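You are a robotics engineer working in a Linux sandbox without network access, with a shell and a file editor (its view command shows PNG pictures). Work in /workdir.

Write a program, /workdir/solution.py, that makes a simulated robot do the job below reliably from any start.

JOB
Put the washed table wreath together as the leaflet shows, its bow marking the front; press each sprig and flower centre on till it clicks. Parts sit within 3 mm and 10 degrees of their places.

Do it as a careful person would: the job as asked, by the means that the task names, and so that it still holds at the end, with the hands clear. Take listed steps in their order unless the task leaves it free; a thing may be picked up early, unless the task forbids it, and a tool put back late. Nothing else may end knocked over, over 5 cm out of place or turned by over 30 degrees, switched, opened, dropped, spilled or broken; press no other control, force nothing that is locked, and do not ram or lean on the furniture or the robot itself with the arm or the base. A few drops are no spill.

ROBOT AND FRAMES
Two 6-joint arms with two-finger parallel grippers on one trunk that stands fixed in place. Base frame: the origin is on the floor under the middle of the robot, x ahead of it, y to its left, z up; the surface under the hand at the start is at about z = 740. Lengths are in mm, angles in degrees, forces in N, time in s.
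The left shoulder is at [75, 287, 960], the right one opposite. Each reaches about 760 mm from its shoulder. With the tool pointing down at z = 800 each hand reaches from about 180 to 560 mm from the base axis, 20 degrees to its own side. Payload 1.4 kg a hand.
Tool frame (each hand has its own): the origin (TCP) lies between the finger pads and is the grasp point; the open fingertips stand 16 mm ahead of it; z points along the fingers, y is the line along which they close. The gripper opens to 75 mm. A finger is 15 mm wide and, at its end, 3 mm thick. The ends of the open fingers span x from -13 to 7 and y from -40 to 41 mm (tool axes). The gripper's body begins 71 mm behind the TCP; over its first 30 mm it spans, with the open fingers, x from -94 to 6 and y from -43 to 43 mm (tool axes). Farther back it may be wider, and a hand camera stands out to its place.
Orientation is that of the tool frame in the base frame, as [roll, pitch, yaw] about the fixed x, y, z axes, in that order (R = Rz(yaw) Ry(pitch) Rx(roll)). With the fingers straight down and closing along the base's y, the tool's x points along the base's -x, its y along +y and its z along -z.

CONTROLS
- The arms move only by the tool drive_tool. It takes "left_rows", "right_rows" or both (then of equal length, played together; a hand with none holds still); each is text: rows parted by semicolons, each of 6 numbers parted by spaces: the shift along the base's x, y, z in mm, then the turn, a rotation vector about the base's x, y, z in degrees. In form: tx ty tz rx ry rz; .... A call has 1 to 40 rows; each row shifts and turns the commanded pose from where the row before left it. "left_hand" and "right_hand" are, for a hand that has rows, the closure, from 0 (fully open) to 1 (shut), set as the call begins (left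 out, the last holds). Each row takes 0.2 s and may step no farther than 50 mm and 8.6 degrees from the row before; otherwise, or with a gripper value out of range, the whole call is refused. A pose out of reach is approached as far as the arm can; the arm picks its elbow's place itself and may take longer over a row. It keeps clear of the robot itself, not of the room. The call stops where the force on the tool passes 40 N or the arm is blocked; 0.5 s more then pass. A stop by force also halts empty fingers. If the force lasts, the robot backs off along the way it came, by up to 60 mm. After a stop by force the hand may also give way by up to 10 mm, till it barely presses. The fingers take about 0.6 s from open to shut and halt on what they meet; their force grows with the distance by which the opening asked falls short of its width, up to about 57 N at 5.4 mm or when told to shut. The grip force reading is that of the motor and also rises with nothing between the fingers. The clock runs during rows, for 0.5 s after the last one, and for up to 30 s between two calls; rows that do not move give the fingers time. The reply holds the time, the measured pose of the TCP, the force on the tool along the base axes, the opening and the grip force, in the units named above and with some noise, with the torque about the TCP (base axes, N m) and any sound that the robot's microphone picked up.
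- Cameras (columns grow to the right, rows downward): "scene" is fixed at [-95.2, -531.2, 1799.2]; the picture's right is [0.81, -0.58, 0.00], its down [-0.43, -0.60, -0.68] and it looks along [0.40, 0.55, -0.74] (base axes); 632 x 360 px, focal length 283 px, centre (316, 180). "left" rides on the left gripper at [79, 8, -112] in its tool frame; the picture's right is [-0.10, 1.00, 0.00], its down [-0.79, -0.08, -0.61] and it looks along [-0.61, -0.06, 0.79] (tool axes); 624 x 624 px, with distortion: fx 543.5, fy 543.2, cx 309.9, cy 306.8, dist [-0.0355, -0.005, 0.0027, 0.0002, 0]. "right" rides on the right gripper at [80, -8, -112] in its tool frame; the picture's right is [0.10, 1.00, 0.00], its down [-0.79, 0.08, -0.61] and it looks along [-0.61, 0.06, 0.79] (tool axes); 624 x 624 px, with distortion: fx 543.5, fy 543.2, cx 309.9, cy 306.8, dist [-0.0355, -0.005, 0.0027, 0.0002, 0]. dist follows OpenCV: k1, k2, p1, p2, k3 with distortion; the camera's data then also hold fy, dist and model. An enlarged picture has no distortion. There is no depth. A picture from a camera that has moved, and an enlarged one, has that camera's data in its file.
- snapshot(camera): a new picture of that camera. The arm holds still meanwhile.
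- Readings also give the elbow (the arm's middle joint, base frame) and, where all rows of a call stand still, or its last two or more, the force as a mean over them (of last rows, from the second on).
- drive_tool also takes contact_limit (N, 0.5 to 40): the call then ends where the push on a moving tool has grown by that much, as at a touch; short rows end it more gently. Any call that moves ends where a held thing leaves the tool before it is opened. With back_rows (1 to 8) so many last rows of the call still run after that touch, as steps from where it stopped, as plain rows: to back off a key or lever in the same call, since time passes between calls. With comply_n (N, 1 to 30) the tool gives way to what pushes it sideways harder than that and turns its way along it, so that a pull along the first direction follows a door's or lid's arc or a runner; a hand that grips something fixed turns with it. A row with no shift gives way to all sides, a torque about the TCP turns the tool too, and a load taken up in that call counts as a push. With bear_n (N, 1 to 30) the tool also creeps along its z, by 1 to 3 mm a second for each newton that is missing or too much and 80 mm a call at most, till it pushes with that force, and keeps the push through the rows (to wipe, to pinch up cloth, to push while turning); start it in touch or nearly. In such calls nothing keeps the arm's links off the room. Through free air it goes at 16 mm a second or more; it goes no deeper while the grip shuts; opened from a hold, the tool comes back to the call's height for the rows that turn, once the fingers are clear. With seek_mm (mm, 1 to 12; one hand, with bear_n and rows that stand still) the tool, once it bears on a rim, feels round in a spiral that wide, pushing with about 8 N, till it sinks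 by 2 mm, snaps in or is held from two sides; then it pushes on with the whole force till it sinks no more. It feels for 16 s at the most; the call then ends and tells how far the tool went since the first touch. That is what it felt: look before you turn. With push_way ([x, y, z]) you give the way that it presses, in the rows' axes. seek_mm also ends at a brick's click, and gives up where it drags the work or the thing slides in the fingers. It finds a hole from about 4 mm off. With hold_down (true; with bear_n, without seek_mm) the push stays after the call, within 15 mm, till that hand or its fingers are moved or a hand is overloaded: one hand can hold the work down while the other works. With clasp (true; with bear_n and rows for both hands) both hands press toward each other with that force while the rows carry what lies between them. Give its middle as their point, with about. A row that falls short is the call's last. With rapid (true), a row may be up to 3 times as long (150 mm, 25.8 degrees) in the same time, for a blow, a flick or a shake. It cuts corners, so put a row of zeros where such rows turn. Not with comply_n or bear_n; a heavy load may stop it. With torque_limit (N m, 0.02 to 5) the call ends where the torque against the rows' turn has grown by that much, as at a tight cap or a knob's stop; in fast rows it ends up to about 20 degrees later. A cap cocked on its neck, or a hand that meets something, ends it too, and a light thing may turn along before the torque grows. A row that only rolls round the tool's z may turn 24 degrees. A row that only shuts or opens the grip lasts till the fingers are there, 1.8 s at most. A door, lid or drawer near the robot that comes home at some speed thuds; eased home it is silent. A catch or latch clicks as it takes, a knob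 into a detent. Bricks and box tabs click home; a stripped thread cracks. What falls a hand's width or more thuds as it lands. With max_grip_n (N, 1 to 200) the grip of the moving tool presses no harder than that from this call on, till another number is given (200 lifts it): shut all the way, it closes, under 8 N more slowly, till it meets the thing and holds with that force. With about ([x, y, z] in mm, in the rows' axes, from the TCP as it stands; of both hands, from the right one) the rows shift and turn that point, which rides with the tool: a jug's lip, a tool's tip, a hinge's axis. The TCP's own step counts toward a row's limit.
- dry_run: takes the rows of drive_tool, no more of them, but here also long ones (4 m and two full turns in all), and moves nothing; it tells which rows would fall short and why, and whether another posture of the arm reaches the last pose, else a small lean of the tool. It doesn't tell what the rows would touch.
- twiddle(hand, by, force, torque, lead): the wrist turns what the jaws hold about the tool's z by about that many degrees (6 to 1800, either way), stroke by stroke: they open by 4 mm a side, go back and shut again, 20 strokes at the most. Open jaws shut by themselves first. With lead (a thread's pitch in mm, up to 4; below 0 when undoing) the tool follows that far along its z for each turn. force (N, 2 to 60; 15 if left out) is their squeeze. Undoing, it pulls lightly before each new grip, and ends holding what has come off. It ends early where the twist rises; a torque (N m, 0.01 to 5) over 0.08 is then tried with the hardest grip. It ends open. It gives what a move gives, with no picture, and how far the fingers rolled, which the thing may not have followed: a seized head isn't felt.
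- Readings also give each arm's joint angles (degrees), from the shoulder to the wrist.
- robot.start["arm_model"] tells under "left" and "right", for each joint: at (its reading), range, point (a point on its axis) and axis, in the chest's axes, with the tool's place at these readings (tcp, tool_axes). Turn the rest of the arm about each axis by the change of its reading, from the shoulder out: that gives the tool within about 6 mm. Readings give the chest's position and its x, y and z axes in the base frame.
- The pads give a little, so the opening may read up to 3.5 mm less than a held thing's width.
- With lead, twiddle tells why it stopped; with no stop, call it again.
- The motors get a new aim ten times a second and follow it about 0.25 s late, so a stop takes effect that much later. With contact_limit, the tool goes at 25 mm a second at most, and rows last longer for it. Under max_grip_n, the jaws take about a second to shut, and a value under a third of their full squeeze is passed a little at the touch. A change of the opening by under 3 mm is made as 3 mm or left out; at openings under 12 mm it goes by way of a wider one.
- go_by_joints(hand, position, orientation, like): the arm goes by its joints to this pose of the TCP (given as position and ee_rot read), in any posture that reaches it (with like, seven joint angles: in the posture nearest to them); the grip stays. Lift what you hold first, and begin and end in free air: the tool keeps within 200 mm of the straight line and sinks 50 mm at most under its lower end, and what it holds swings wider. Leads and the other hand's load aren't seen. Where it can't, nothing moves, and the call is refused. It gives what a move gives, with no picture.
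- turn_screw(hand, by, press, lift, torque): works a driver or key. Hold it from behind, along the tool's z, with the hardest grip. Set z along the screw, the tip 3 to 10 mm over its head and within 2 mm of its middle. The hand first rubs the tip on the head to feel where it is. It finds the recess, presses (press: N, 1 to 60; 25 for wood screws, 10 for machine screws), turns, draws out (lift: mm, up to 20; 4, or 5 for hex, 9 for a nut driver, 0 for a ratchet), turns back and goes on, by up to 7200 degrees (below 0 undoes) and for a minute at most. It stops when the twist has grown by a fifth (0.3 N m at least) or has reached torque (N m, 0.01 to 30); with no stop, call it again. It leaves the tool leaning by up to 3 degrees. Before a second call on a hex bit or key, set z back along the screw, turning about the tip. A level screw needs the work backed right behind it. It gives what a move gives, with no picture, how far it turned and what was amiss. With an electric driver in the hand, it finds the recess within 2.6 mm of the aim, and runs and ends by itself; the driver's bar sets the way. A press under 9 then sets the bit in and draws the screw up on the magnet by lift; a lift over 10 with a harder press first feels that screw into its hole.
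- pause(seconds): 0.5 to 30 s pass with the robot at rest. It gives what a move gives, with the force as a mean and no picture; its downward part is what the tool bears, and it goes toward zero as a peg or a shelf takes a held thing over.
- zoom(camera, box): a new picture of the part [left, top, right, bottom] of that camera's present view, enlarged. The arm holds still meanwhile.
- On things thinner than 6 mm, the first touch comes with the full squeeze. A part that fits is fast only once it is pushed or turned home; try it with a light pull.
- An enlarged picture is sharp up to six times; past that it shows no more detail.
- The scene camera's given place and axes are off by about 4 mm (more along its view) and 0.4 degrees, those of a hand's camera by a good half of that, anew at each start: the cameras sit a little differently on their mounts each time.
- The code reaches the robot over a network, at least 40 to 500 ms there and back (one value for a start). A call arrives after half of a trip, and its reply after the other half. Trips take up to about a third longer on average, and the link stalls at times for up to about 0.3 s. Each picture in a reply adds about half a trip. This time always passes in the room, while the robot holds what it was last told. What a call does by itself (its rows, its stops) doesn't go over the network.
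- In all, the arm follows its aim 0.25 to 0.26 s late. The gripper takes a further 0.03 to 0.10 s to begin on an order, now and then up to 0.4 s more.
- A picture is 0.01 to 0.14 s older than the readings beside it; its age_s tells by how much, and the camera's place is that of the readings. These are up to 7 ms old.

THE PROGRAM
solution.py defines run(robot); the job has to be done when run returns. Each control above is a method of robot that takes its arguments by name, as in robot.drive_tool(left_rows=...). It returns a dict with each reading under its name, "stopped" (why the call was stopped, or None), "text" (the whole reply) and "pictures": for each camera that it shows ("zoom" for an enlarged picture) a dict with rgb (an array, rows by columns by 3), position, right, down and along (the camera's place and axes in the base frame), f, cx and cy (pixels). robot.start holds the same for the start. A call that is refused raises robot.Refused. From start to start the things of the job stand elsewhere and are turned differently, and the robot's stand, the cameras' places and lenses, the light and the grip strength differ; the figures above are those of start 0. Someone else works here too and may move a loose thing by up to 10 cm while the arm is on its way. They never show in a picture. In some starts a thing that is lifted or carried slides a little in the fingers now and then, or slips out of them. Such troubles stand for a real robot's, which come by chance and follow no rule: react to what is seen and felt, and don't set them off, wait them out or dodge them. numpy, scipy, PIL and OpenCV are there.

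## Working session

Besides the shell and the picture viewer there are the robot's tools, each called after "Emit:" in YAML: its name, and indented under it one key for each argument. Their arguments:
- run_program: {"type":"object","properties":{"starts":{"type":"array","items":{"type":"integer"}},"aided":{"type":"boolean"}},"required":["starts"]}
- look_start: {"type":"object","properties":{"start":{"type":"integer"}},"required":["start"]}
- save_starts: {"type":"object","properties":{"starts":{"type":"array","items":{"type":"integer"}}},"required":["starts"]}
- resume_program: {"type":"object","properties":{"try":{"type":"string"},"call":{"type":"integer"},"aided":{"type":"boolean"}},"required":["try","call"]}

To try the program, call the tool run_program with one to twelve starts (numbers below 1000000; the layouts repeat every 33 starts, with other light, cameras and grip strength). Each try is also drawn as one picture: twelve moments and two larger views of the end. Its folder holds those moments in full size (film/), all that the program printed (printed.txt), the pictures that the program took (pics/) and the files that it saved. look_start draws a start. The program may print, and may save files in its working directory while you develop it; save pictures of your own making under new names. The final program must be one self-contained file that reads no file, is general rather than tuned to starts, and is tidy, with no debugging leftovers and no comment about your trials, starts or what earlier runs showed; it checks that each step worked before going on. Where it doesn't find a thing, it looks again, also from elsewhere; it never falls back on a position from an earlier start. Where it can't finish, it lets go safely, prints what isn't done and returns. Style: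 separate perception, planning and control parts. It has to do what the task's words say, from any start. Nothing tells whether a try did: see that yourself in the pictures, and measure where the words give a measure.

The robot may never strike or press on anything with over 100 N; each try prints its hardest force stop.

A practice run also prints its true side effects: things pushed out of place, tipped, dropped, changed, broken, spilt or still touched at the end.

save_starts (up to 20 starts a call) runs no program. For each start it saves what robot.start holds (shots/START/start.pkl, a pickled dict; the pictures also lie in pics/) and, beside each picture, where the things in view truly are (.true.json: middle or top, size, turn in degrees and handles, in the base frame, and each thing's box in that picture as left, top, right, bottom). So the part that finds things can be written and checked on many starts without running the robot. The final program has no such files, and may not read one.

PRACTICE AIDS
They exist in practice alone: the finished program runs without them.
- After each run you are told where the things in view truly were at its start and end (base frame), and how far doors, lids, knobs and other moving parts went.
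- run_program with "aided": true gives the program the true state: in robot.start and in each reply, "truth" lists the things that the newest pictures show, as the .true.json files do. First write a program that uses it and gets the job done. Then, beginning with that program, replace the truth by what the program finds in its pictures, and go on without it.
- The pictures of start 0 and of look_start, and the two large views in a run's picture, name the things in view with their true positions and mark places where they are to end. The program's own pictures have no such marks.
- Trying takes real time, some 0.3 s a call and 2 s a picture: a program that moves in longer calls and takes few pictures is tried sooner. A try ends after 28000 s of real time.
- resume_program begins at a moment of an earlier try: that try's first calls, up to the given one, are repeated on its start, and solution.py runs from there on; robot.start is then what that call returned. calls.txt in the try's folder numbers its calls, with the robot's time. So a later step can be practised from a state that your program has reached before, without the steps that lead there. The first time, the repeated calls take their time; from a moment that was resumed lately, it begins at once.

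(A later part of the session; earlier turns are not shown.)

```bash
cd /workdir && cat src/40_parts.py src/45_aim.py
```

```text
# ======================================================================================
# PERCEPTION: the loose parts, the trays, and what else stands on the table
# ======================================================================================

def hoops(*rings, count=8):
    """Points on circles, each given as (height, radius)."""
    return np.vstack([radius * heading((np.arange(count) + k / 2) * 360.0 / count) + height * Z for k, (height, radius) in enumerate(rings)])


FOLIAGE = hoops((19, 15), (24, 6), (28, 17), (37, 17), (40, 6), (46, 14), (54, 8))
TUBE = hoops((2, 4.5), (8, 4.5), count=5)
PETALS = hoops((4, 12), (4, 18), (4, 22), count=12)
GROUND = ("wood", "grey", "cream")
OWN_COLOURS = {"leaf": ("leaf", "tube"), "berry": ("dark", "red"), "pink": ("pink",), "purple": ("purple",),
               "centre": ("yellow",), "candle": ("amber", "yellow", "wood")}

# What each part looks like: points in its frame, their colours, and their weight.
LOOKS = {
    "leaf": [(FOLIAGE, OWN_COLOURS["leaf"], 0.8), (hoops((66, 8)), OWN_COLOURS["leaf"], -0.05)],
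    "berry": [(FOLIAGE, OWN_COLOURS["berry"], 0.8), (hoops((56, 5)), ("red",), 0.2)],
    "pink": [(PETALS, ("pink",), 1.0), (hoops((4, 30), count=12), ("pink",), -0.4)],
    "purple": [(PETALS, ("purple",), 1.0), (hoops((4, 30), count=12), ("purple",), -0.4)],
    "centre": [(hoops((2, 7), (8, 8), (14, 7)), ("yellow",), 1.1), (hoops((4, 20), count=12), COLOURS[1:], -0.6),
               (hoops((4, 20), count=12), GROUND, 0.6)],
    "candle": [(hoops((96, 2), (101, 2), count=4), OWN_COLOURS["candle"], 0.7), (hoops((90, 17), (90, 22), count=10), ("cream", "grey"), 0.25),
               (hoops((90, 15), count=10), OWN_COLOURS["candle"], -0.8), (hoops((25, 18), (50, 18), (75, 18)), ("cream",), 0.3)],
}

# How each part can rest: the tilt of its axis, and the height of its middle over the floor.
RESTS = {"sprig": ((0, 30.5), (90, 15.5)), "flower": ((0, 14.0), (0, 4.0)), "centre": ((0, 8.0),), "candle": ((0, 53.5),)}


def resting_frames(family, values):
    """Frames from rows of: the middle's x, y and z, the axis' bearing, and its tilt."""
    rotation = turn(Z, values[..., 3]) @ turn(Y, values[..., 4])
    return pose(values[..., :3] - rotation[..., 2] * SHAPES[family][-1][1] / 2, rotation)


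def likeness(evidence, kind, frames):
    """How well a part in each of these frames would explain the pictures (up to about 1)."""
    total = sum(weight * evidence.mean_share(apply(frames, points), names) for points, names, weight in LOOKS[kind])
    if FAMILY[kind] == "sprig":
        total += np.where(frames[:, 2, 2] > 0.7, 0.08, 0.35 * evidence.mean_share(apply(frames, TUBE), ("tube",)))
    return total


def climb(score, start, spread, rounds=7, count=70, lean=False):
    """The values near the start that score best, found by sampling ever more narrowly, or else along the ridge that shows."""
    rng, best, spread = np.random.default_rng(0), np.array(start, float), np.diag(np.array(spread, float))
    for _ in range(rounds):
        steps = rng.normal(size=(count // 2, len(best))) @ spread
        trials = best + np.vstack([steps, -steps, 0 * best])
        good = trials[np.argsort(score(trials))[-count // 9:]]
        spread = np.linalg.cholesky(0.3 * spread.T @ spread + 0.7 * (good - best).T @ (good - best) / len(good)).T if lean else 0.72 * spread
        best = good.mean(0)
    return best, float(score(best[None])[0])


def fit_rests(evidence, kind, near, floor, reach):
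    """For each way in which such a part can rest: its best frame near this spot, and its likeness."""
    family, found = FAMILY[kind], []
    for tilt, height in RESTS[family]:
        def score(values):
            strain = ((values[:, 2] - floor - height) / 3)**2 + ((values[:, 4] - tilt) / 5)**2
            return likeness(evidence, kind, resting_frames(family, values)) - 0.01 * strain
        steps = np.linspace(-reach, reach, 5)
        trials = np.stack(grid(near[0] + steps, near[1] + steps, [floor + height], np.arange(0, 360, 20) if tilt else [0], [tilt]), 1)
        values, worth = climb(score, trials[score(trials).argmax()], (4, 4, 2, 10 * bool(tilt), 3 * bool(tilt)))
        found.append((resting_frames(family, values), worth))
    return found


def refit(views, part, world, others, reach):
    """The part's frame as the pictures have it, and its likeness; its neighbours are left out of them.
    How it rests is judged by its earlier pictures too."""
    near = [other for other in others + world.fitted if other is not part and norm(other.middle - part.middle) < 100]
    fits = fit_rests(Evidence(views).without(near), part.kind, part.middle, world.floor(part.middle), reach)
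    earlier = Evidence(part.views).without(near)
    return max(fits, key=lambda fit: fit[1] + 0.7 * likeness(earlier, part.kind, fit[0][None])[0])


def level_cells(area, cell, height):
    return np.stack(np.meshgrid(np.arange(*area[0], cell), np.arange(*area[1], cell), [height], indexing="ij"), -1)[:, :, 0]


def apart(part, others):
    """Whether the part can lie where it does, given the others."""
    return all(norm(part.middle - other.middle) > 0.85 * (part.radius + other.radius) for other in others)


def heat_map(evidence, kind, cells):
    """For each cell of the floor, how much it looks as if such a part were there."""
    def share(level, names, size):
        return cv2.blur(evidence.share(cells + level * Z, names), (size, size))
    own = OWN_COLOURS[kind]
    if kind == "candle":
        return share(98, own, 2) * share(90, ("cream", "grey"), 13)**2
    if kind == "centre":
        return share(6, own, 4) * share(0, GROUND, 15)
    return share(10, own, 11) if FAMILY[kind] == "flower" else np.maximum(share(14, own, 9), share(40, own, 9))


def find_parts(evidence, wanted, area, world):
    """The likeliest parts in the area (ranges of x and y), at most the wanted number of each kind."""
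    cells, found = level_cells(area, 3.0, TRAY_Z), []
    in_reach = np.hypot(cells[..., 0] - SHOULDER[0], np.abs(cells[..., 1]) - SHOULDER[1]) < REACH
    for kind, count in wanted.items():
        heat, fits, radius = heat_map(evidence, kind, cells) * in_reach, [], SHAPES[FAMILY[kind]][-1][2]
        while count and heat.max() > 0.25 and len(fits) < 2 * count + 5:
            near = cells[np.unravel_index(heat.argmax(), heat.shape)]
            frame, worth = max(fit_rests(evidence, kind, near, world.floor(near), 18.0 if FAMILY[kind] == "sprig" else 6.0), key=lambda fit: fit[1])
            part = Part(kind, frame)
            heat[(norm((cells - near)[..., :2]) < radius + 6) | (norm((cells - part.middle)[..., :2]) < radius + 12)] = 0
            sightings = evidence.count(apply(frame[None], LOOKS[kind][0][0]), COLOURS[1:])[1].mean()
            fits += [(worth * min(1, (sightings + 1) / 3), part)] if worth > 0.5 else []
        kept = []
        for _, part in sorted(fits, key=lambda pair: -pair[0]):
            if len(kept) < count and apart(part, kept + world.fitted + world.loose):
                kept.append(part)
        found += kept
        if kind == "candle":
            evidence = evidence.without(kept)
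    for part in found:
        views = [view for view in evidence.views if view.inside(view.project(part.middle))]
        part.frame, part.views = refit(views, part, world, found + world.loose, 12.0 if part.family == "sprig" else 2.0)[0], views
    return found


def find_wreath(evidence, world):
    """The ring after it has been moved, by its pale plate, its bow, its pegs and what is on it; None if it isn't seen."""
    pale, filled = ("grey", "cream"), [seat for step in world.steps for seat in step if seat.filled]
    rounds = ((hoops((PLATE_TOP, 48), (PLATE_TOP, 60), (PLATE_TOP, 114), count=24), 1.0),
              (hoops((RING_TOP, 80), (RING_TOP, 96), (TABLE_Z, 130), count=24), -1.0))
    pegs = np.array([(x, y, level) for x, y, low, high, _ in world.bare_pegs() for level in np.arange(low + 2, high, 4)] or [RING_TOP * Z])

    def frames(values):
        return pose(values[:, :3], turn(Z, values[:, 3]))

    def plate(values):
        return sum(weight * evidence.mean_share(apply(frames(values), points), pale) for points, weight in rounds)

    def score(values):
        rings = frames(values)
        parts = sum(likeness(evidence, seat.kind, seat.frame(rings)) for seat in filled) / max(len(filled), 4)
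        return (plate(values) + parts + evidence.mean_share(apply(rings, BOW), ("red",)) / 2
                + evidence.mean_share(apply(rings, pegs), ("leaf", "tube", "dark")) / 2)
    steps = np.arange(-120, 121, 5.0)
    trials = np.stack(grid(world.ring[0, 3] + steps, world.ring[1, 3] + steps, [0], [0]), 1)
    trials = trials[plate(trials).argmax()] + np.stack(grid((-4, 0, 4), (-4, 0, 4), [0], np.arange(0, 360, 2.5)), 1)
    values, worth = climb(score, trials[score(trials).argmax()], (3, 3, 0, 2))
    return frames(values[None])[0] if worth > 0.8 else None


def rectangle(half, step=12.0):
    """Points along a rectangle's sides, without its corners."""
    x, y = (np.arange(-size + 18, size - 17, step) for size in half)
    return np.array([(a, side * half[1], 0) for a in x for side in (-1, 1)] + [(side * half[0], b, 0) for b in y for side in (-1, 1)])


def find_tray(evidence, area):
    """The frame of the grey tray in the area, or None."""
    def score(values, band):
        frames = pose(values[:, :3], turn(Z, values[:, 3]))
        inner, outer = apply(frames, rectangle(TRAY_HALF - band)), apply(frames, rectangle(TRAY_HALF + band))
        return evidence.mean_share(inner, ("grey", "cream")) - evidence.mean_share(outer, ("grey", "cream")) / 2 + evidence.mean_share(outer, ("wood",)) / 2

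    cells = level_cells(area, 6.0, RIM_TOP)
    grey = evidence.share(cells, ("grey", "cream")) - evidence.share(cells, ("wood",))
    trials = []
    for yaw in np.arange(0, 180, 4):
        kernel = np.zeros((71, 71), np.float32)
        for band in (-9, 9):
            spots = np.round(rectangle(TRAY_HALF + band, 5.0) @ turn(Z, yaw).T / 6).astype(int) + 35
            kernel[spots[:, 0], spots[:, 1]] = -np.sign(band)
        fit = cv2.filter2D(grey, -1, kernel / np.abs(kernel).sum(), borderType=cv2.BORDER_CONSTANT)
        trials.append((fit.max(), np.r_[cells[np.unravel_index(fit.argmax(), fit.shape)], yaw]))
    values = climb(lambda v: score(v, 5.0), max(trials, key=lambda pair: pair[0])[1], (5, 5, 3, 2), 5)[0]
    values, worth = climb(lambda v: score(v, 2.0), values, (2, 2, 2, 0.7), 5)
    return pose(values[:3] * [1, 1, 0], turn(Z, values[3])) if worth > 0.55 else None


def find_clutter(evidence, area, world):
    """Where the table is bare, and columns for all that stands on it and is not known."""
    cell = 10.0
    cells = level_cells(area, cell, TABLE_Z)
    wood, seen = evidence.count(cells, ("wood",))
    flat = cells.reshape(-1, 3)
    known = np.min([solid.distance(flat) for solid in world.floors()[1:] + world.fixtures() + world.part_solids()], 0).reshape(wood.shape) < 30
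    foreign = (seen > 0.5) & (wood < 0.25 * seen) & (wood < 0.9) & ~known & (cells[..., 0] > world.ring[0, 3] - 100)
    foreign = cv2.morphologyEx(foreign.astype(np.uint8), cv2.MORPH_OPEN, np.ones((3, 3), np.uint8), borderType=cv2.BORDER_REPLICATE) > 0
    heights = np.zeros(wood.shape)
    for level in np.arange(0.0, 270, 30):
        foreign &= evidence.count(cells + level * Z, ("wood",))[0] < 0.9
        heights[foreign] = level + 30
    columns = []
    for i, j in np.ndindex(len(cells) // 2, cells.shape[1] // 2):
        height = heights[2 * i:2 * i + 2, 2 * j:2 * j + 2].max()
        if height:
            columns.append(Solid(pose(cells[2 * i, 2 * j] + [5, 5, height / 2]), (10, 10, height / 2)))
    return flat[((wood > 0.8 * seen) & (seen > 0.9)).ravel()], columns


# ======================================================================================
# PERCEPTION: a part in the fingers, and the seat under it
# ======================================================================================

# What shows of each part: convex pieces, with how ragged their outline is, and the colours that they have.
GAUGES = {"sprig": [(hoops((1.5, 6.5), (15, 6.5), count=24), 0.6), (hoops((15, 9), (19, 22.5), (37, 18), (61, 10), count=24), 5.0)],
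          "flower": [(hoops((1.5, 9), (4, 23), (8, 23), count=24), 2.5)], "centre": [(hoops((0, 9), (16, 9), count=24), 0.6)],
          "candle": [(hoops((2, 24.8), (87.5, 24.8), count=48), 0.6)]}
GAUGE_COLOURS = {**OWN_COLOURS, "berry": ("dark", "red", "leaf", "tube"), "pink": ("pink", "red"), "candle": GROUND}


def in_sight(view, points, solids, holder, start=4.0):
    """Which of the points the picture shows, past the solids and the holder's gripper."""
    lines = points[:, None] + unit(view.eye - points)[:, None] * np.arange(start, 130, 4.0)[:, None]
    centres, radii = gripper_balls(holder.hand, round(holder.width))
    fingers = radii < 14.5
    pixels = view.project(points)
    return (view.inside(pixels, 6) & (clearance(lines, 0.0, solids, 3.0) > 0)
            & (ball_gap(lines, np.zeros(lines.shape[1]), apply(holder.tool, centres[fingers]), radii[fingers]) > 0.8)
            & ((view.arm is holder) | (sample(view.hidden, pixels) == 0)))


def locate_ring(views, world, holder):
    """The ring as the holder's camera has it, fitted to its bare pegs; the other pictures' cameras are set right on it.
    Also gives the share of the pegs' outline that matched."""
    cylinders, parts = world.bare_pegs(), world.fitted + [holder.held]
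    solids = [solid for part in parts for solid in part.solids(3.0 * (part.family == "sprig"))]
    leaves = [part.outline()[1] for part in parts + world.loose if part.kind == "leaf"]
    colours, cameras, pivot = [peg_colour(view) for view in views], [view.pose for view in views], pose(PEG_TOP * Z)
    slack = np.r_[2.5, 2.5, 0.7, 0.15, 0.15, 1.5, np.concatenate([np.r_[1, 1, 1, 0.15, 0.15, 0.15] * (view.arm is not holder) for view in views])]

    def placed(values):
        own, *others = (values * slack).reshape(-1, 6)
        return nudged(world.ring @ pivot, own) @ inverse(pivot), list(map(nudged, cameras, others))

    values, ring, share = np.zeros(len(slack)), world.ring, 0.0
    for reach in (5.0, 3.0, 1.8, 1.2):
        matches, asked = [], 0
        for view, colour in zip(views, colours):
            points, normals = cylinder_outline(view, ring, cylinders, 1.5)
            pixels, scale = view.project(apply(ring, points)), view.scale(apply(ring, PEG_TOP * Z))
            shown = in_sight(view, apply(ring, points), solids, holder) & (sample(fill_hulls(view, leaves), pixels) == 0)
            edges, found = find_edges(*colour, pixels[shown], normals[shown], reach * scale, 4.0)
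            matches.append((view, points[shown][found], normals[shown][found] / scale, edges[found]))
            asked += shown.sum()

        def gaps(values):
            frame, moved = placed(values)
            return np.concatenate([((view.project(apply(frame, points), camera) - edges) * normals).sum(1)
                                   for (view, points, normals, edges), camera in zip(matches, moved)])

        def misfit(values):
            across = gaps(values)
            return np.r_[np.sign(across) * np.sqrt(np.log1p((4 * across / reach)**2)), values]
        values = least_squares(misfit, values, method="lm").x
        ring, moved = placed(values)
        for view, camera in zip(views, moved):
            view.pose = camera
        share = (np.abs(gaps(values)) < 0.6).sum() / (asked + 3)
    return ring, share


def hull_outline(view, frame, points, step):
    """Evenly spaced points on the outline of a convex body, and the outward directions there, all in its frame."""
    pixels = view.project(apply(frame, points))
    loop = cv2.convexHull(pixels.astype(np.float32), returnPoints=False)[:, 0]
    loop = np.r_[loop, loop[0]]
    length = np.r_[0, np.cumsum(norm(np.diff(pixels[loop], axis=0)))] / view.scale(frame[:3, 3])
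    marks = np.arange(0, length[-1], step)

    def along(values, lead):
        return np.stack([np.interp((marks + lead) % length[-1], length, column) for column in values[loop].T], -1)
    normals = unit(along(pixels, 0.5) - along(pixels, -0.5))[:, ::-1] * [1, -1]
    return along(points, 0), normals @ view.pose[:3, :2].T @ frame[:3, :3]


class HeldSight:
    """One picture of a held part, to be asked how well poses of that part fit it."""

    def __init__(self, view, holder, world):
        part, self.view, self.scale = holder.held, view, view.scale(holder.held.middle)
        self.gauges = GAUGES[part.family]
        nearer = [other for other in world.fitted if norm(other.middle - view.eye) < norm(part.middle - view.eye) and other.length > 99]
        covered = fill_hulls(view, [apply(holder.tool, corners) for side in (-1, 1) for corners in finger_corners(holder.width, side)]
                             + [points for other in nearer for points in other.outline()])
        seen = (cv2.distanceTransform(1 - covered, cv2.DIST_L2, 3) > 1.2 * self.scale) & ~view.hidden
        own = np.isin(view.labels, [CODE[name] for name in GAUGE_COLOURS[part.kind]])
        layers = np.dstack([seen, own, np.dstack(chroma(view)) * [2, 2, 1]]).astype(np.float32)
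        self.layers = [cv2.GaussianBlur(layer, (0, 0), 0.2 * self.scale) for layer in (layers[..., :2], layers[..., 2:])]

    def probes(self, frame, spread):
        """For each piece: pairs of points (the part's frame) just inside and outside its outline, and their weight."""
        found = []
        for index, (body, ragged) in enumerate(self.gauges):
            step = max(1.5, spread, ragged / 2)
            points, outward = hull_outline(self.view, frame, body, step)
            for other, rough in self.gauges[:index] + self.gauges[index + 1:]:
                hull = cv2.convexHull(self.view.project(apply(frame, other)).astype(np.float32))
                free = np.array([cv2.pointPolygonTest(hull, pixel, True) for pixel in self.view.project(apply(frame, points))]) < -0.6 * rough * self.scale
                points, outward = points[free], outward[free]
            depths = np.hypot(ragged * np.array([0.4, 1.0, 1.4]), spread * np.array([0.3, 0.6, 1.0]))[:, None, None]
            pairs = np.stack([points - depths * outward, points + depths * outward]).reshape(2, -1, 3)
            found += [(pairs, ragged < 1, step / 3 / (2.5 + 1.2 * ragged))] if len(points) else []
        return found

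    def match(self, frames, probes):
        """For each frame: how much of the outline shows a step out of the part's colours, and how much of it is in sight."""
        matched, asked = np.zeros((2, len(frames)))
        for pairs, clean, weight in probes:
            pixels = [self.view.project(apply(frames, points)).astype(np.float32) for points in pairs]
            (inner, outer), tints = ([cv2.remap(layer, at, None, cv2.INTER_LINEAR) for at in pixels] for layer in self.layers)
            step = np.maximum(1 - outer[..., 1], clean * np.minimum(norm(tints[0] - tints[1]) / 0.4, 1))
            seen = weight * inner[..., 0] * outer[..., 0]
            matched, asked = matched + (seen * inner[..., 1] * step).sum(1), asked + seen.sum(1)
        return matched, asked


def locate_held(views, holder, world):
    """The held part's frame in the tool's, and the share of its outline that matched.
    It is most likely where it was thought to be, but may have slid and turned between the pads."""
    sights = [HeldSight(view, holder, world) for view in views]
    pivot, tool = pose(apply(holder.in_hand, holder.hold.height * Z)), holder.tool
    slack = np.array([2.2, 0.7, 2.2, 2.0, 2.5, 2.0])

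    def in_hand(values):
        return pivot @ pose(values[..., :3], from_rotvec(values[..., 3:])) @ inverse(pivot) @ holder.in_hand

    def matcher(values, spread):
        probes = [sight.probes(tool @ in_hand(values), spread) for sight in sights]
        return lambda trials: np.sum([sight.match(tool @ in_hand(trials), own) for sight, own in zip(sights, probes)], 0)

    def scorer(values, spread):
        match = matcher(values, spread)

        def score(trials):
            (matched, asked), strain = match(trials), (trials / slack)**2
            return matched - 0.3 * asked - 0.25 * strain[:, 1] - 1.6 * np.log1p(np.delete(strain, 1, 1).sum(1) / 3)
        return score

    def refine(values):
        for spread, reach in ((3.0, 1.3), (1.3, 0.7)):
            values, worth = climb(scorer(values, spread), values, slack * reach, 9, 120, lean=True)
        return worth, values

    slips = []
    for swing in np.arange(-48, 49, 8):
        trials = np.stack(grid(np.arange(-33, 34, 3), [0], np.arange(-33, 34, 3), [0], [swing], [0]), 1)
        trials = trials[np.min([solid.distance(apply(inverse(in_hand(trials)), pivot[:3, 3])) for solid in Part(holder.held.kind, pose()).solids()], 0) < 4]
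        worths = scorer(np.r_[0, 0, 0, 0, swing, 0], 4.0)(trials)
        slips.append((worths.max(), trials[worths.argmax()]))
    starts = [np.zeros(6)] + [values for _, values in sorted(slips, key=lambda slip: -slip[0])[:2]]
    values = max(map(refine, starts), key=lambda fit: fit[0])[1]
    matched, asked = matcher(values, 1.3)(values[None])[:, 0]
    return in_hand(values), float(matched / (asked + 3))
```

```bash
cd /workdir && cat src/50_routes.py; cat src/70_control.py
```

```text
# ======================================================================================
# PLANNING: routes through free air, and places to look from
# ======================================================================================

class NoWay(Exception):
    """A step can't be planned, or didn't go as planned."""


class Dropped(NoWay):
    """A part has left the fingers."""

    def __init__(self, part):
        super().__init__(f"a {part.kind} part slipped out of the fingers")
        self.part = part


class Moved(NoWay):
    """A part isn't where it was last seen."""

    def __init__(self, part):
        super().__init__(f"a {part.kind} part is no longer where it was seen")
        self.part = part


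TRAVEL_GAP = 14.0
ORIENTATIONS = tool_down(*grid(np.arange(0, 360, 15), np.arange(-30, 76, 12.5), np.arange(-30, 31, 15)))


def gaps_at(arm, joints, solids, width=None, limit=25.0):
    """How far the arm stays from the solids in each of these postures."""
    centres, radii = arm.balls(joints, arm.width if width is None else width, loaded=True)
    return np.minimum(clearance(centres, radii, solids, limit), arm.own_gap(joints) + TRAVEL_GAP)


def joint_line(first, second, step=2.0):
    count = int(np.ceil(np.abs(second - first).max() / step)) + 1
    return first + (second - first) * np.linspace(0, 1, count + 1)[1:, None]


def travel(first, second):
    """A measure for the length of a move between postures."""
    return norm((second - first) * [1, 1, 0.8, 0.6, 0.5, 0.4])


def lifted(arm, joints):
    """Postures above this one, some of them drawn in toward the shoulder."""
    tool = arm.tool_at(joints)
    up, back = grid((35, 70, 110, 160), (0, 40, 90))
    higher = arm.solve(shifted(tool, up[:, None] * Z - back[:, None] * unit((tool[:3, 3] - arm.kinematics.base) * [1, 1, 0])))
    return list(higher[arm.margin(higher) > 2]) + [joints + [0, -step, 0, 0, 0, 0] for step in (8, 18)]


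def plan_route(arm, goal, solids):
    """Postures to pass on the way to the goal: straight if that is free, else over the top; None if all is blocked."""
    gap = min(TRAVEL_GAP, gaps_at(arm, np.array([arm.joints, goal]), solids).min() - 1.0)
    known = {}

    def free(first, second):
        key = (first.tobytes(), second.tobytes())
        if key not in known:
            known[key] = gaps_at(arm, joint_line(first, second), solids, limit=TRAVEL_GAP).min() >= gap
        return known[key]

    if free(arm.joints, goal):
        return [goal]
    home, outs, ins = arm.home, lifted(arm, arm.joints), lifted(arm, goal)
    routes = [[via] for via in outs + ins + [home]] + [[a, b] for a in outs + [home] for b in ins + [home]]
    routes += [[a, home, b] for a in outs for b in ins]
    routes = [[arm.joints] + route + [goal] for route in routes]
    for route in sorted(routes, key=lambda r: sum(map(travel, r, r[1:])) + 5 * len(r)):
        if all(map(free, route, route[1:])):
            return route[1:]
    return None


def viewpoints(arm, target, distances, solids, rows=(-130,), gap=TRAVEL_GAP + 4):
    """Free postures whose camera has the target at these distances and picture rows; also the cameras."""
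    distance, row = grid(distances, rows)
    sights = unit(np.c_[0 * row, row, np.full(len(row), 543.0)]) * distance[:, None]
    spots = apply(arm.mount, sights)
    tools = pose(target - np.einsum("oij,sj->osi", ORIENTATIONS, spots), ORIENTATIONS[:, None]).reshape(-1, 4, 4)
    joints = arm.solve(tools)
    joints = joints[arm.margin(joints) > 4]
    joints = joints[gaps_at(arm, joints, solids, limit=gap + 1) > gap]
    return joints, arm.tool_at(joints) @ arm.mount


def elevation(cameras, target):
    return 90 - angle_between(cameras[..., :3, 3] - target, Z)


def in_short_order(start, postures):
    """The postures in an order that needs little travel."""
    left, ordered = list(postures), []
    while left:
        start = left.pop(int(np.argmin([travel(start, joints) for joints in left])))
        ordered.append(start)
    return ordered


def varied_views(arm, ring, solids, count):
    """Postures that see the ring and differ from each other as much as they can."""
    middle = apply(ring, RING_TOP * Z)
    joints, cameras = viewpoints(arm, middle, (250, 310, 380), solids, rows=(-110,), gap=28)
    joints = joints[(elevation(cameras, middle) > 33) & (arm.margin(joints) > 9) & (np.abs(joints[:, 4] - 90) < 42)]
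    chosen = [joints[norm(joints - joints.mean(0)).argmin()]]
    while len(chosen) < count:
        chosen.append(joints[np.min([norm((joints - c) * [1.5, 1, 1, 1, 1, 0.6]) for c in chosen], 0).argmax()])
    return chosen


def seen_by(cameras, points, open_fingers=True):
    """For each hand camera and each point, whether it shows the point beside or between the fingers."""
    local = apply(inverse(cameras), points)
    across, down = np.abs(local[..., 0] / local[..., 2]), local[..., 1] / local[..., 2]
    return (local[..., 2] > 0) & (down > -0.5) & (((across < 0.5) & (down < -0.2)) | (open_fingers & (across < 0.17) & (down < 0.25)))


def covering_views(arm, cells, solids, most, distances=(270, 350, 440)):
    """Postures from which the cells are all seen steeply, if they can be, and twice."""
    aims = cells[np.linspace(0, len(cells) - 1, min(len(cells), 14)).astype(int)]
    joints, cameras = map(np.concatenate, zip(*[viewpoints(arm, aim, distances, solids, rows=(-190,)) for aim in aims]))
    sight = cameras[:, None, :3, 3] - cells
    worth = seen_by(cameras, cells, not arm.held) * np.clip(unit(sight)[..., 2] - 0.45, 0, 0.45) * np.clip(380 / norm(sight), 0, 1)
    worth *= (1 - np.abs(joints[:, 4] - 90) / 250 - np.abs(joints[:, 5]) / 900)[:, None]
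    lacking, chosen = np.ones(len(cells)), []
    while len(chosen) < most:
        best = int((worth @ lacking**2).argmax())
        if chosen and worth[best] @ lacking**2 < 0.004 * len(cells):
            break
        chosen.append(joints[best])
        lacking *= 1 - 1.6 * worth[best]
        worth[norm(cameras[:, :3, 3] - cameras[best, :3, 3]) < 50] = 0
    return in_short_order(arm.joints, chosen)


def side_views(helper, holder, target, solids, world, count):
    """Postures from which the helper sees the lower end of what the holder holds, from differing sides."""
    mouth, radius, is_sprig = holder.held.frame[:3, 3], holder.held.shape[0][2], holder.held.family == "sprig"
    joints, cameras = viewpoints(helper, (mouth + target) / 2, (190, 260, 340), solids, rows=(-150,))
    low = np.abs(elevation(cameras, mouth) - 25) < 23
    joints, eyes, rise = joints[low], cameras[low, :3, 3], elevation(cameras[low], mouth)
    if not len(joints):
        return []
    blinds = [solid for part in world.fitted for solid in part.solids()]
    greens = [solid for part in world.fitted + world.loose if is_sprig and part.kind == "leaf" for solid in part.solids(8.0)]

    def sight_gap(point, start):
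        lines = point + unit(eyes - point)[:, None] * np.arange(start, 150, 5.0)[:, None]
        return np.minimum(clearance(lines, 0.0, blinds, 6.0), ball_gap(lines, np.zeros(lines.shape[1]), *holder.balls(holder.joints, holder.width)))
    behind = mouth + unit(mouth - eyes)[:, None] * np.arange(0, 500, 12.0)[:, None]
    costs = (strain(helper, joints) + norm(eyes - mouth) / 120 + ((rise - 17) / (10 if is_sprig else 18))**2 + travel(helper.joints, joints) / 80
             + np.clip(4 - sight_gap(mouth, radius + 3), 0, 6) * 2 + np.clip(3 - sight_gap(target, 8), 0, 3)
             + np.clip(4 - clearance(behind, 0.0, greens, 6.0), 0, 8) / 3)
    sides, chosen = [bearing(holder.tool[:3, 0] if abs(holder.tool[2, 0]) < 0.9 else holder.tool[:3, 2])], []
    for _ in range(count):
        alike = np.cos(np.radians(bearing(eyes - mouth) - sides[-1]))**2
        best = (costs + 6 * alike).argmin()
        if chosen and (alike[best] > 0.7 or costs[best] > 14):
            break
        chosen.append(joints[best])
        sides.append(bearing(eyes[best] - mouth))
    return chosen


def run_up(arm, tool, pivot, rise):
    """Gives postures for heights over a pose. On the way down the tool turns a little about the pivot,
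    so that every joint keeps moving."""
    def postures(heights, turns):
        return arm.solve(pose(pivot + heights[:, None] * Z, from_rotvec(turns * heights[:, None] / rise)) @ pose(-pivot) @ tool)
    turns = np.stack(grid(*[np.linspace(-0.32, 0.32, 7) * rise] * 3), 1)
    starts = postures(np.full(len(turns), rise), turns)
    moves = np.abs(starts - arm.solve(tool))
    worth = np.minimum(moves / (rise / 8), 1).min(1) - 0.2 * moves.max(1) / rise - 0.1 * norm(turns) / rise
    best = turns[np.where(arm.margin(starts) > 0.5, worth, -9).argmax()]
    return lambda *heights: postures(np.linspace(*heights), best)


# ======================================================================================
# CONTROL: all calls to the robot
# ======================================================================================

class Servo:
    """The command that one arm has been given. Each joint trails it by its friction, so it is led by that much."""

    DRAG = np.array([0.4, 0.7, 0.45, 0.25, 0.35, 0.35])
    PLAY = np.array([0.15, 0, 0, 0, 0, 0])

    def __init__(self, arm):
        self.arm = arm
        self.restart()

    def restart(self):
        self.goal, self.lead = self.arm.joints.copy(), np.zeros(6)
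        self.aim = self.arm.kinematics.forward(self.goal + self.arm.play)

    def resume(self, aims):
        """After a touch, the command lies on the rows' line, as far along as the tool got."""
        way = np.concatenate([between(first, second, 12) for first, second in zip(aims, aims[1:])])
        self.goal = self.arm.joints.copy()
        self.aim = way[norm(way[:, :3, 3] - self.arm.kinematics.forward(self.goal)[:3, 3]).argmin()]

    def row(self, joints):
        self.lead = np.clip(self.lead + 3 * (joints - self.goal), -self.DRAG, self.DRAG)
        self.arm.play = np.clip(self.arm.play + joints - self.goal, -self.PLAY, self.PLAY)
        self.goal = joints
        wanted = self.arm.kinematics.forward(joints + self.lead)
        step = np.round(np.r_[wanted[:3, 3] - self.aim[:3, 3], to_rotvec(wanted[:3, :3] @ self.aim[:3, :3].T)], 1)
        self.aim = pose(self.aim[:3, 3] + step[:3], from_rotvec(step[3:]) @ self.aim[:3, :3])
        return " ".join(f"{value:.1f}" for value in step), self.aim

    @property
    def error(self):
        return np.abs(self.goal - self.arm.joints).max()

    def learn(self, gain):
        """The arm has come to rest in free air: the command is taken to be off by a share of what the arm is."""
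        self.aim = self.arm.kinematics.forward(self.goal + self.lead + gain * (self.arm.joints - self.goal))


class Driver:
    def __init__(self, robot, arms, world):
        self.robot, self.arms, self.world = robot, arms, world
        self.servos = {arm: Servo(arm) for arm in arms}
        self.lens = {arm: View(robot.start["pictures"][arm.hand]) for arm in arms}
        self.clicked = False

    def other(self, arm):
        return self.arms[1 - self.arms.index(arm)]

    def obstacles(self, arm, without=None):
        return self.world.solids(without) + self.other(arm).solids()

    def drive(self, arm, rows, opening=None, **options):
        if opening is not None:
            options[arm.hand + "_hand"] = float(np.clip(1 - opening / WIDE_OPEN, 0, 1))
        reply = self.robot.drive_tool(**{arm.hand + "_rows": ";".join(rows)}, **options)
        for sound in re.findall("snap|pop", str(reply.get("heard", ""))):
            self.clicked = sound == "snap"
        for each in self.arms:
            each.take_in(reply)
        return reply

    def follow(self, arm, path, opening=None, **options):
        """Drive through the postures, one for each row. Tells whether the arm got through."""
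        servo, through = self.servos[arm], True
        for first in range(0, len(path), 40):
            before = servo.aim
            rows, aims = zip(*[servo.row(joints) for joints in path[first:first + 40]])
            try:
                reply = self.drive(arm, rows, opening, **options)
            except self.robot.Refused as refusal:
                servo.resume((before, before))
                raise NoWay(f"a move was refused: {refusal}") from refusal
            if reply["stopped"] or "out of reach" in reply["text"]:
                servo.resume((before,) + aims) if "on the row's line" in reply["text"] else servo.restart()
                through = False
                break
        for each in self.arms:
            if each.held and each.width < each.hold.width - 8:
                raise Dropped(each.release())
        return through

    def glide(self, arm, stations, pace=1.0):
        """Postures for a smooth run through the stations, starting and ending slowly."""
        fine = [self.servos[arm].goal[None]]
        for station in stations:
            fine.append(joint_line(fine[-1][-1], station, 1.0))
        fine = np.vstack(fine)
        tools = arm.tool_at(fine)
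        shift = norm(np.diff(tools[:, :3, 3], axis=0))
        swing = norm(to_rotvec(tools[1:, :3, :3] @ np.swapaxes(tools[:-1, :3, :3], 1, 2)))
        effort = np.r_[0, np.cumsum(np.max([shift / 34, swing / 6.2, np.abs(np.diff(fine, axis=0)).max(1) / 6.5], 0) / pace)]
        steps = np.ones(int(np.ceil(effort[-1])) + 3)
        steps[:2], steps[-2:] = steps[:2] * (0.35, 0.7), steps[-2:] * (0.6, 0.25)
        marks = np.cumsum(steps) / steps.sum() * effort[-1]
        return np.stack([np.interp(marks, effort, column) for column in fine.T], -1)

    def try_to_go(self, arm, goal, within=6.0):
        """Move through free air to a posture; tells whether the arm got within so many degrees of it."""
        clear = gaps_at(arm, goal[None], self.other(arm).solids())[0] > TRAVEL_GAP - 1
        route = plan_route(arm, goal, self.obstacles(arm)) if clear else None
        if not route or not self.follow(arm, np.vstack([self.glide(arm, route, 0.75 if arm.held else 1.0), goal])):
            return False
        servo = self.servos[arm]
        servo.learn(np.clip(servo.error / 1.6, 0.3, 0.9))
        return servo.error < within

    def go(self, arm, goal):
        """Move to a posture; the other arm makes way if it has to and is empty."""
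        other = self.other(arm)
        for _ in range(3):
            if self.try_to_go(arm, goal, 2.0):
                return
            if not other.held and travel(other.joints, other.home) > 4 and travel(arm.joints, goal) > 6:
                self.try_to_go(other, other.home)
        raise NoWay(f"the {arm.hand} arm didn't get where it was sent")

    def go_home(self, arm):
        if travel(arm.joints, arm.home) > 4:
            self.go(arm, arm.home)

    def line(self, arm, tool, step=8.0, **options):
        """Move the tool straight to a pose. Tells whether it got through."""
        start = arm.tool_at(self.servos[arm].goal)
        swing = norm(to_rotvec(tool[:3, :3] @ start[:3, :3].T))
        path = arm.solve(between(start, tool, int(np.ceil(max(norm(tool[:3, 3] - start[:3, 3]) / step, swing / 3, 1)))))
        reachable = np.cumprod(arm.margin(path) > 0).sum()
        return bool(reachable) and self.follow(arm, path[:reachable], **options) and reachable == len(path)

    def shift(self, arm, step, pace=8.0, **options):
        return self.line(arm, shifted(arm.tool_at(self.servos[arm].goal), step), pace, **options)

    def land(self, arm, ramp):
        """Back up to the start of a ramp of postures and come down it, so that no joint sticks.
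        Tells whether nothing was in the way."""
        servo = self.servos[arm]
        free = self.follow(arm, np.vstack([(servo.goal + ramp[0]) / 2, ramp[0], ramp])) and servo.error < 2.0
        if free:
            servo.learn(0.6)
        return free

    def bear_down(self, arm, posture, point, force):
        """From a posture, push straight down at a point with this force. Tells whether the arm got through."""
        lean = force * arm.yielding(posture, point)
        loaded = posture + lean * min(1.0, 12.5 / max(np.abs(lean).max(), 1.0))
        limits = arm.kinematics.limits + np.array([3, -3])
        return self.follow(arm, joint_line(self.servos[arm].goal, np.clip(loaded, *limits.T), 1.5))

    def grip(self, arm, opening):
        self.drive(arm, ["0 0 0 0 0 0"], opening)

    def look(self, arm, target=None, span=0.0):
        """A picture from the hand's camera; with a target, enlarged to show that many millimetres around it."""
        if target is None:
            reply = self.robot.snapshot(camera=arm.hand)
        else:
            lens = self.lens[arm]
            lens.pose = arm.tool @ arm.mount
            half = np.clip(span * lens.scale(target) / 2, 52, lens.size.min() / 2)
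            middle = np.clip(lens.project(target), half, lens.size - half)
            reply = self.robot.zoom(camera=arm.hand, box=[int(value) for value in np.r_[middle - half, middle + half]])
        view = View(next(iter(reply["pictures"].values())))
        view.arm, view.joints = arm, arm.kinematics.inverse(view.stated @ inverse(arm.stated_mount)) - arm.play
        view.pose = arm.tool_at(view.joints) @ arm.mount
        view.hidden = gripper_mask(view, arm.tool_at(view.joints), arm.width)
        return view
```

```bash
cd /workdir && cat src/55_holds.py
```

```text
# ======================================================================================
# PLANNING: how to hold a part, hand it over, and bring it to its seat
# ======================================================================================

SPINS = np.arange(0.0, 360.0, 15.0)
RISE = 62.0
HOVER = 50.0
PRESS_RISE = 28.0
BACK_OFF = 60.0
WIDE_OPEN = 75.0


@dataclass(frozen=True)
class Hold:
    """The part's axis, at this height, passes through a point (x, z) between the pads. At pitch 0 the
    fingers come from the part's top, at 90 from its side; leaning by 90 they close on its two ends."""
    width: float
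    height: float
    pitch: float
    point: tuple
    cost: float = 0.0
    lean: float = 0.0

    def matches(self, opening):
        """Whether fingers that have shut to this opening have the part between them."""
        return abs(opening + 1.7 - self.width) < 4.5

    def tools(self, spins):
        """The tool in the part's frame, turned about the part's axis by these angles."""
        rotation = tool_down(spins, self.pitch, self.lean)
        return pose(self.height * Z - rotation @ [self.point[0], 0, self.point[1]], rotation)


class ActualHold:
    """The hold that an arm really has on its part."""

    def __init__(self, arm):
        self.width, self.tool, self.cost = arm.hold.width, inverse(arm.in_hand), 0.0

    def tools(self, spins):
        return pose(rotation=turn(Z, spins)) @ self.tool


def tip_hold(width, tips, pitch, cost):
    """A hold from above with the fingertips this far over the part's underside."""
    aside = np.clip(pitch / 10, -3, 3)
    return Hold(width, tips + (6.5 - abs(aside)) * abs(np.sin(np.radians(pitch))), pitch, (aside, 16.0), cost + (pitch / 25)**2)


HOLDS = {
    "candle": [Hold(50, 64, pitch, (0, 6), (pitch / 30)**2) for pitch in (0, 15, 30, 45, -15)],
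    "flower": [tip_hold(48, tips, pitch, cost) for tips, cost in ((-2, 0), (1.5, 2)) for pitch in (0, 10, 20, 30, 38, 45, -12)],
    "centre": [tip_hold(18, tips, pitch, cost) for tips, cost in ((3.5, 0), (7, 4)) for pitch in (0, 10, 20, 30, 38, 45, -12)],
    "sprig": [Hold(32, height, pitch, (0, 8), cost) for height, cost in ((22, 0), (36, 1), (49, 0)) for pitch in range(-165, 181, 15)]
    + [Hold(61, 30.5, 0, (0, 9), 4, lean) for lean in (-90, 90)],
}


# How the shut fingertips stand over a part's top, to press it home.
OVER_TOP = 4.0
PRESSES = {family: [Hold(0, SHAPES[family][-1][1] + OVER_TOP, pitch, (np.sign(pitch) * 6.0, 16.0)) for pitch in (-10, 10, 18, 26, 35)]
           for family in ("sprig", "centre")}


@dataclass
class Grip:
    """An arm's way to take a part from where it rests, or to put it there."""
    arm: Arm
    hold: Hold
    spin: float
    opening: float
    cost: float


def strain(arm, joints):
    """How awkward a posture is."""
    return np.maximum(0, 20 - arm.margin(joints))**2 / 60 + (joints[..., 5] / 75)**2 + ((joints[..., 4] - 90) / 35)**2


def find_grips(arm, frame, holds, world, rise, without=None, slacks=(15, 9)):
    """For each hold, the best way to have the fingers on a part in this frame, coming straight down."""
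    tools = frame @ np.concatenate([hold.tools(SPINS) for hold in holds])
    index = np.flatnonzero(tools[:, 2, 2] < -0.35)
    joints = arm.solve(shifted(tools[index, None], np.array([0, 10, 25, rise])[:, None] * Z))
    reachable = arm.margin(joints).min(1, initial=99) > 3
    index, joints = index[reachable], joints[reachable]
    best = {}
    for width in {hold.width for hold in holds}:
        chosen = np.array([holds[i // len(SPINS)].width == width for i in index], bool)
        postures = joints[chosen].reshape(-1, 6)

        def gaps(opening):
            balls = arm.balls(postures, opening)
            groups = (world.floors(), world.fixtures(), world.part_solids(without), STAND + world.room)
            return np.array([clearance(*balls, solids, 12.0) for solids in groups] + [arm.own_gap(postures)]).reshape(5, -1, 4).min(2)
        shut = gaps(width) if chosen.any() else None
        for opening in {min(width + slack, WIDE_OPEN) for slack in slacks if chosen.any()}:
            floor, fixed, loose, room, own = np.minimum(shut, gaps(opening))
            costs = (strain(arm, joints[chosen]).max(1) + np.maximum(0, 6 - fixed)**2 / 3 + np.maximum(0, 6 - loose)**2 / 4
                     + np.maximum(0, 12 - room)**2 / 10 + np.maximum(0, 1.2 - floor) * 6 + np.maximum(0, 14 - opening + width) / 2)
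            for i, cost, fine in zip(index[chosen], costs, (floor > 0.3) & (fixed > -1) & (loose > -6) & (room > 2) & (own > 0)):
                hold = holds[i // len(SPINS)]
                if fine and (hold not in best or cost + hold.cost < best[hold].cost):
                    best[hold] = Grip(arm, hold, SPINS[i % len(SPINS)], opening, cost + hold.cost)
    return sorted(best.values(), key=lambda grip: grip.cost)


def seat_grips(arm, seat, world, holds=None):
    holds = holds or [hold for hold in HOLDS[FAMILY[seat.kind]] if abs(hold.pitch) < 50 and not hold.lean and (hold.height > 40 or hold.width != 32)]
    return find_grips(arm, seat.frame(world.ring), holds, world, seat.depth + HOVER, slacks=(9,))


def plan_presses(seat, arms, world):
    """Ways to press on the part on this seat, the best first: near at hand, and with little twist on the joints."""
    frame = seat.frame(world.ring)
    grips = [grip for arm in arms for grip in find_grips(arm, frame, PRESSES[FAMILY[seat.kind]], world, PRESS_RISE, slacks=(0,))]
    for grip in grips:
        joints = grip.arm.solve(frame @ grip.hold.tools(grip.spin))
        grip.cost += (np.abs(grip.arm.yielding(joints, frame[:3, 3])).max() / 0.2)**2 + travel(grip.arm.joints, joints) / 12
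    return sorted(grips, key=lambda grip: grip.cost)


@lru_cache(maxsize=None)
def meeting_gaps(hand, hold, other_hold):
    """For each spin of a second gripper on a part that this hand holds, how far the two stay apart
    while the second comes in open, and while the first lets go and leaves."""
    def balls(hand, tools, width, back):
        centres, radii = gripper_balls(hand, round(width))
        return apply(tools, centres - back * Z), radii
    first, second, other = hold.tools(0.0), other_hold.tools(SPINS), HANDS[1 - HANDS.index(hand)]
    gaps = ball_gap(*balls(hand, first, hold.width, 0), *balls(other, second, other_hold.width, 0))
    near = gaps > 3
    for back in (0, 15, 35) if near.any() else ():
        coming = ball_gap(*balls(hand, first, hold.width, 0), *balls(other, second[near], min(other_hold.width + 18, 75), back))
        going = ball_gap(*balls(hand, first, min(hold.width + 12, 75), back), *balls(other, second[near], other_hold.width, 0))
        gaps[near] = np.min([gaps[near], coming, going], 0)
    return gaps


def meeting_cost(hand, hold, other_hold):
    if abs(hold.height - other_hold.height) < 18 and not hold.lean or other_hold.lean:
        return np.inf
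    gap = meeting_gaps(hand, hold, other_hold).max()
    return 6 + max(0, 12 - gap)**2 / 8 if gap > 3.5 else np.inf


@dataclass
class Meeting:
    """Where one hand passes a part to the other."""
    giver: Arm
    taker: Arm
    hold: Hold
    spin: float
    joints: np.ndarray


def plan_meeting(giver, giver_hold, taker, hold, world):
    """A place in the air where both arms reach the part with ease and stay clear of each other."""
    gaps = meeting_gaps(giver.hand, giver_hold, hold)
    spins = np.flatnonzero(gaps > 3.5)
    spots = np.stack(grid((320, 380, 440), (-90, -20, 50, 120), (915, 965, 1020)), 1)
    turns = tool_down(*grid(np.arange(0, 360, 20), np.arange(-15, 106, 15), np.arange(-60, 61, 20)))
    tools = pose(spots[:, None], turns[None]).reshape(-1, 4, 4)
    gives = giver.solve(tools)
    easy = giver.margin(gives) > 8
    tools, gives = tools[easy], gives[easy]
    others = (tools @ inverse(giver_hold.tools(0.0)))[:, None] @ hold.tools(SPINS[spins])
    takes = taker.solve(others)
    costs = (strain(giver, gives) + (tools[:, 2, 3] - 915) / 70)[:, None] + strain(taker, takes) + np.maximum(0, 12 - gaps[spins])**2 / 8
    solids, back = world.solids(), pose(-BACK_OFF * Z)
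    for i, k in zip(*np.unravel_index(np.argsort(np.where(taker.margin(takes) > 8, costs, np.inf), axis=None)[:300], costs.shape)):
        give, take = np.array([gives[i], giver.solve(tools[i] @ back)]), np.array([takes[i, k], taker.solve(others[i, k] @ back)])
        if min(giver.margin(give).min(), taker.margin(take).min()) < 5:
            continue
        links = min(ball_gap(*giver.link_balls(give[0]), *taker.balls(take[0], 50)), ball_gap(*taker.link_balls(take[0]), *giver.balls(give[0], 50)))
        if links > 15 and min(gaps_at(giver, give, solids, 50, limit=30).min(), gaps_at(taker, take, solids, 50, limit=30).min()) > 22:
            return Meeting(giver, taker, hold, SPINS[spins[k]], gives[i])
    return None


@dataclass
class Errand:
    """A part's way: one hand picks it, it may change hands, and it ends on a seat or on a spare spot of the table."""
    part: Part
    pick: Grip
    meetings: list
    put: Grip
    seat: Seat = None
    spot: np.ndarray = None


def chains(pick, put):
    """Ways from a pick to a put, as (cost, the holds taken in changing hands)."""
    if pick.arm is put.arm and pick.hold == put.hold:
        return [(pick.cost + put.cost, [])]
    if pick.hold not in HOLDS["sprig"]:
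        return []
    hand = pick.arm.hand
    if pick.arm is not put.arm:
        return [(pick.cost + put.cost + meeting_cost(hand, pick.hold, put.hold), [put.hold])]
    other = HANDS[1 - HANDS.index(hand)]
    return [(pick.cost + put.cost + meeting_cost(hand, pick.hold, hold) + meeting_cost(other, hold, put.hold) + 4, [hold, put.hold])
            for hold in HOLDS["sprig"] if hold.height == 22 and abs(hold.pitch) >= 90 and hold.pitch % 30 == 0]


def best_of_each_height(grips, count):
    return [grip for height in {grip.hold.height for grip in grips} for grip in [g for g in grips if g.hold.height == height][:count]]


def plan_errand(parts, seats, arms, world, shunned=()):
    """The easiest way to bring one of the parts to one of the seats; shunned holds (part, hand, hold) cost more."""
    puts = {seat: [grip for arm in arms for grip in best_of_each_height(seat_grips(arm, seat, world), 3 if seat.kind in ("berry", "leaf") else 5)] for seat in seats}
    picks, options = {}, []
    for part in parts:
        picks[part] = []
        for arm in arms:
            grips = find_grips(arm, part.frame, HOLDS[part.family], world, RISE, part)
            for grip in grips:
                grip.cost += 4 * shunned.count((part, arm.hand, grip.hold)) + sum(entry[0] is part for entry in shunned)
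            picks[part] += best_of_each_height(sorted(grips, key=lambda grip: grip.cost), 6)
        options += [(cost, part, pick, holds, put, seat) for seat in seats if seat.kind == part.kind
                    for pick in picks[part] for put in puts[seat] for cost, holds in chains(pick, put) if cost < np.inf]
    options.sort(key=lambda option: option[0])
    staged = None
    if not options or options[0][0] > 30:
        staged = plan_staging(parts, picks, puts, arms, world)
    for cost, part, pick, holds, put, seat in options[:25]:
        if staged and staged[0] < cost:
            break
        meetings, giver, giver_hold = [], pick.arm, pick.hold
        for hold in holds:
            taker = arms[1 - arms.index(giver)]
            meetings.append(plan_meeting(giver, giver_hold, taker, hold, world))
            giver, giver_hold = taker, hold
        if all(meetings):
            return Errand(part, pick, meetings, put, seat)
    staged = staged or plan_staging(parts, picks, puts, arms, world)
    if not staged:
        raise NoWay(f"no way found to bring a {parts[0].kind} part to its place")
    return staged[1]


def spare_spots(world, arms, count):
    """Free places in the trays and on the bare table between them and the ring, the nearest to these arms first."""
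    edges = [apply(tray, rectangle(TRAY_HALF)) for tray in world.trays] + [apply(world.ring, hoops((0, PLATE_RADIUS), count=16))]
    hull = cv2.convexHull(np.vstack(edges)[:, :2].astype(np.float32))
    spots = world.bare[np.array([cv2.pointPolygonTest(hull, spot[:2], True) > 12 for spot in world.bare], bool)]
    spots = spots[cKDTree(world.bare).query_ball_point(spots, 32.0, return_length=True) >= 28]
    inner = np.stack(grid(np.arange(-108, 109, 12), np.arange(-63, 64, 9), [TRAY_Z]), 1)
    spots = np.vstack([spots] + [apply(tray, inner) for tray in world.trays])
    spots = spots[clearance(spots[:, None] + 5 * Z, 0.0, world.fixtures() + world.part_solids(), 40.0) > 34]
    chosen = []
    for spot in spots[np.argsort(np.max([norm((spots - arm.kinematics.base)[:, :2]) for arm in arms], 0))]:
        if len(chosen) < count and all(norm(spot - other) > 45 for other in chosen):
            chosen.append(spot)
    return chosen


def plan_staging(parts, picks, puts, arms, world):
    """The best way to set one of the parts down where it is easier to take, with its cost; None if there is none."""
    best = None
    for part in sorted((p for p in parts if picks[p]), key=lambda p: min(grip.cost for grip in picks[p]))[:2]:
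        tilt, height = RESTS[part.family][-1 if part.family in ("sprig", "flower") else 0]
        ends = [put for seat, grips in puts.items() if seat.kind == part.kind for put in grips]
        for spot in spare_spots(world, arms, 7):
            for yaw in range(0, 360, 45) if tilt else [0]:
                frame = resting_frames(part.family, np.r_[spot + height * Z, yaw, tilt])
                downs = [(pick, down) for arm in arms if any(pick.arm is arm for pick in picks[part])
                         for down in find_grips(arm, frame, [pick.hold for pick in picks[part] if pick.arm is arm], world, RISE, part, (12,))
                         for pick in picks[part] if pick.arm is arm and pick.hold == down.hold]
                if not downs:
                    continue
                pick, down = min(downs, key=lambda pair: pair[0].cost + pair[1].cost)
                if best and pick.cost + down.cost + 10 > best[0]:
                    continue
                again = [grip for arm in arms for grip in best_of_each_height(find_grips(arm, frame, HOLDS[part.family], world, RISE, part, (15,)), 3)]
                onward = min((cost for grip in again for put in ends for cost, _ in chains(grip, put)), default=np.inf)
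                if onward < np.inf and (not best or pick.cost + down.cost + onward + 10 < best[0]):
                    best = (pick.cost + down.cost + onward + 10, Errand(part, pick, [], down, spot=frame))
    return best


def plan_setting_down(arm, world):
    """A spare spot for what the arm holds, as the part's frame there and the arm's grip.
    If the fingers reach below the part, it is let go a little above the spot."""
    family, options = arm.held.family, []
    for spot in spare_spots(world, [arm], 12):
        for tilt, height in RESTS[family][-1:] if family == "flower" else RESTS[family]:
            for yaw, lift in zip(*grid(range(0, 360, 45) if tilt else [0], (0, 5, 12))):
                frame = resting_frames(family, np.r_[spot + (height + lift) * Z, yaw, tilt])
                options += [(grip.cost + lift + 12 * (family == "sprig" and not tilt), frame, grip)
                            for grip in find_grips(arm, frame, [ActualHold(arm)], world, RISE, slacks=(12,))]
        if options and min(option[0] for option in options) < 8:
            break
    if not options:
        raise NoWay(f"no spare spot found for a {arm.held.kind} part")
    return min(options, key=lambda option: option[0])[1:]


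class Search:
    """Where the seat may be, around the place aimed at, given the spots at which the part didn't go on."""

    def __init__(self, spread, capture):
        self.spots = np.stack(grid(*[np.arange(-7, 7.1, 0.5)] * 2, [0]), 1)
        self.chance = (1 + (norm(self.spots) / spread)**2 / 4)**-3
        self.capture = capture

    def caught(self, spots):
        return 0.92 / (1 + np.exp(np.minimum((norm(self.spots - spots[..., None, :]) - self.capture) / 0.25, 50)))

    def best(self):
        return self.spots[(self.caught(self.spots) @ self.chance).argmax()]

    def missed(self, spot):
        self.chance = self.chance * (1 - self.caught(spot * [1, 1, 0]))
```

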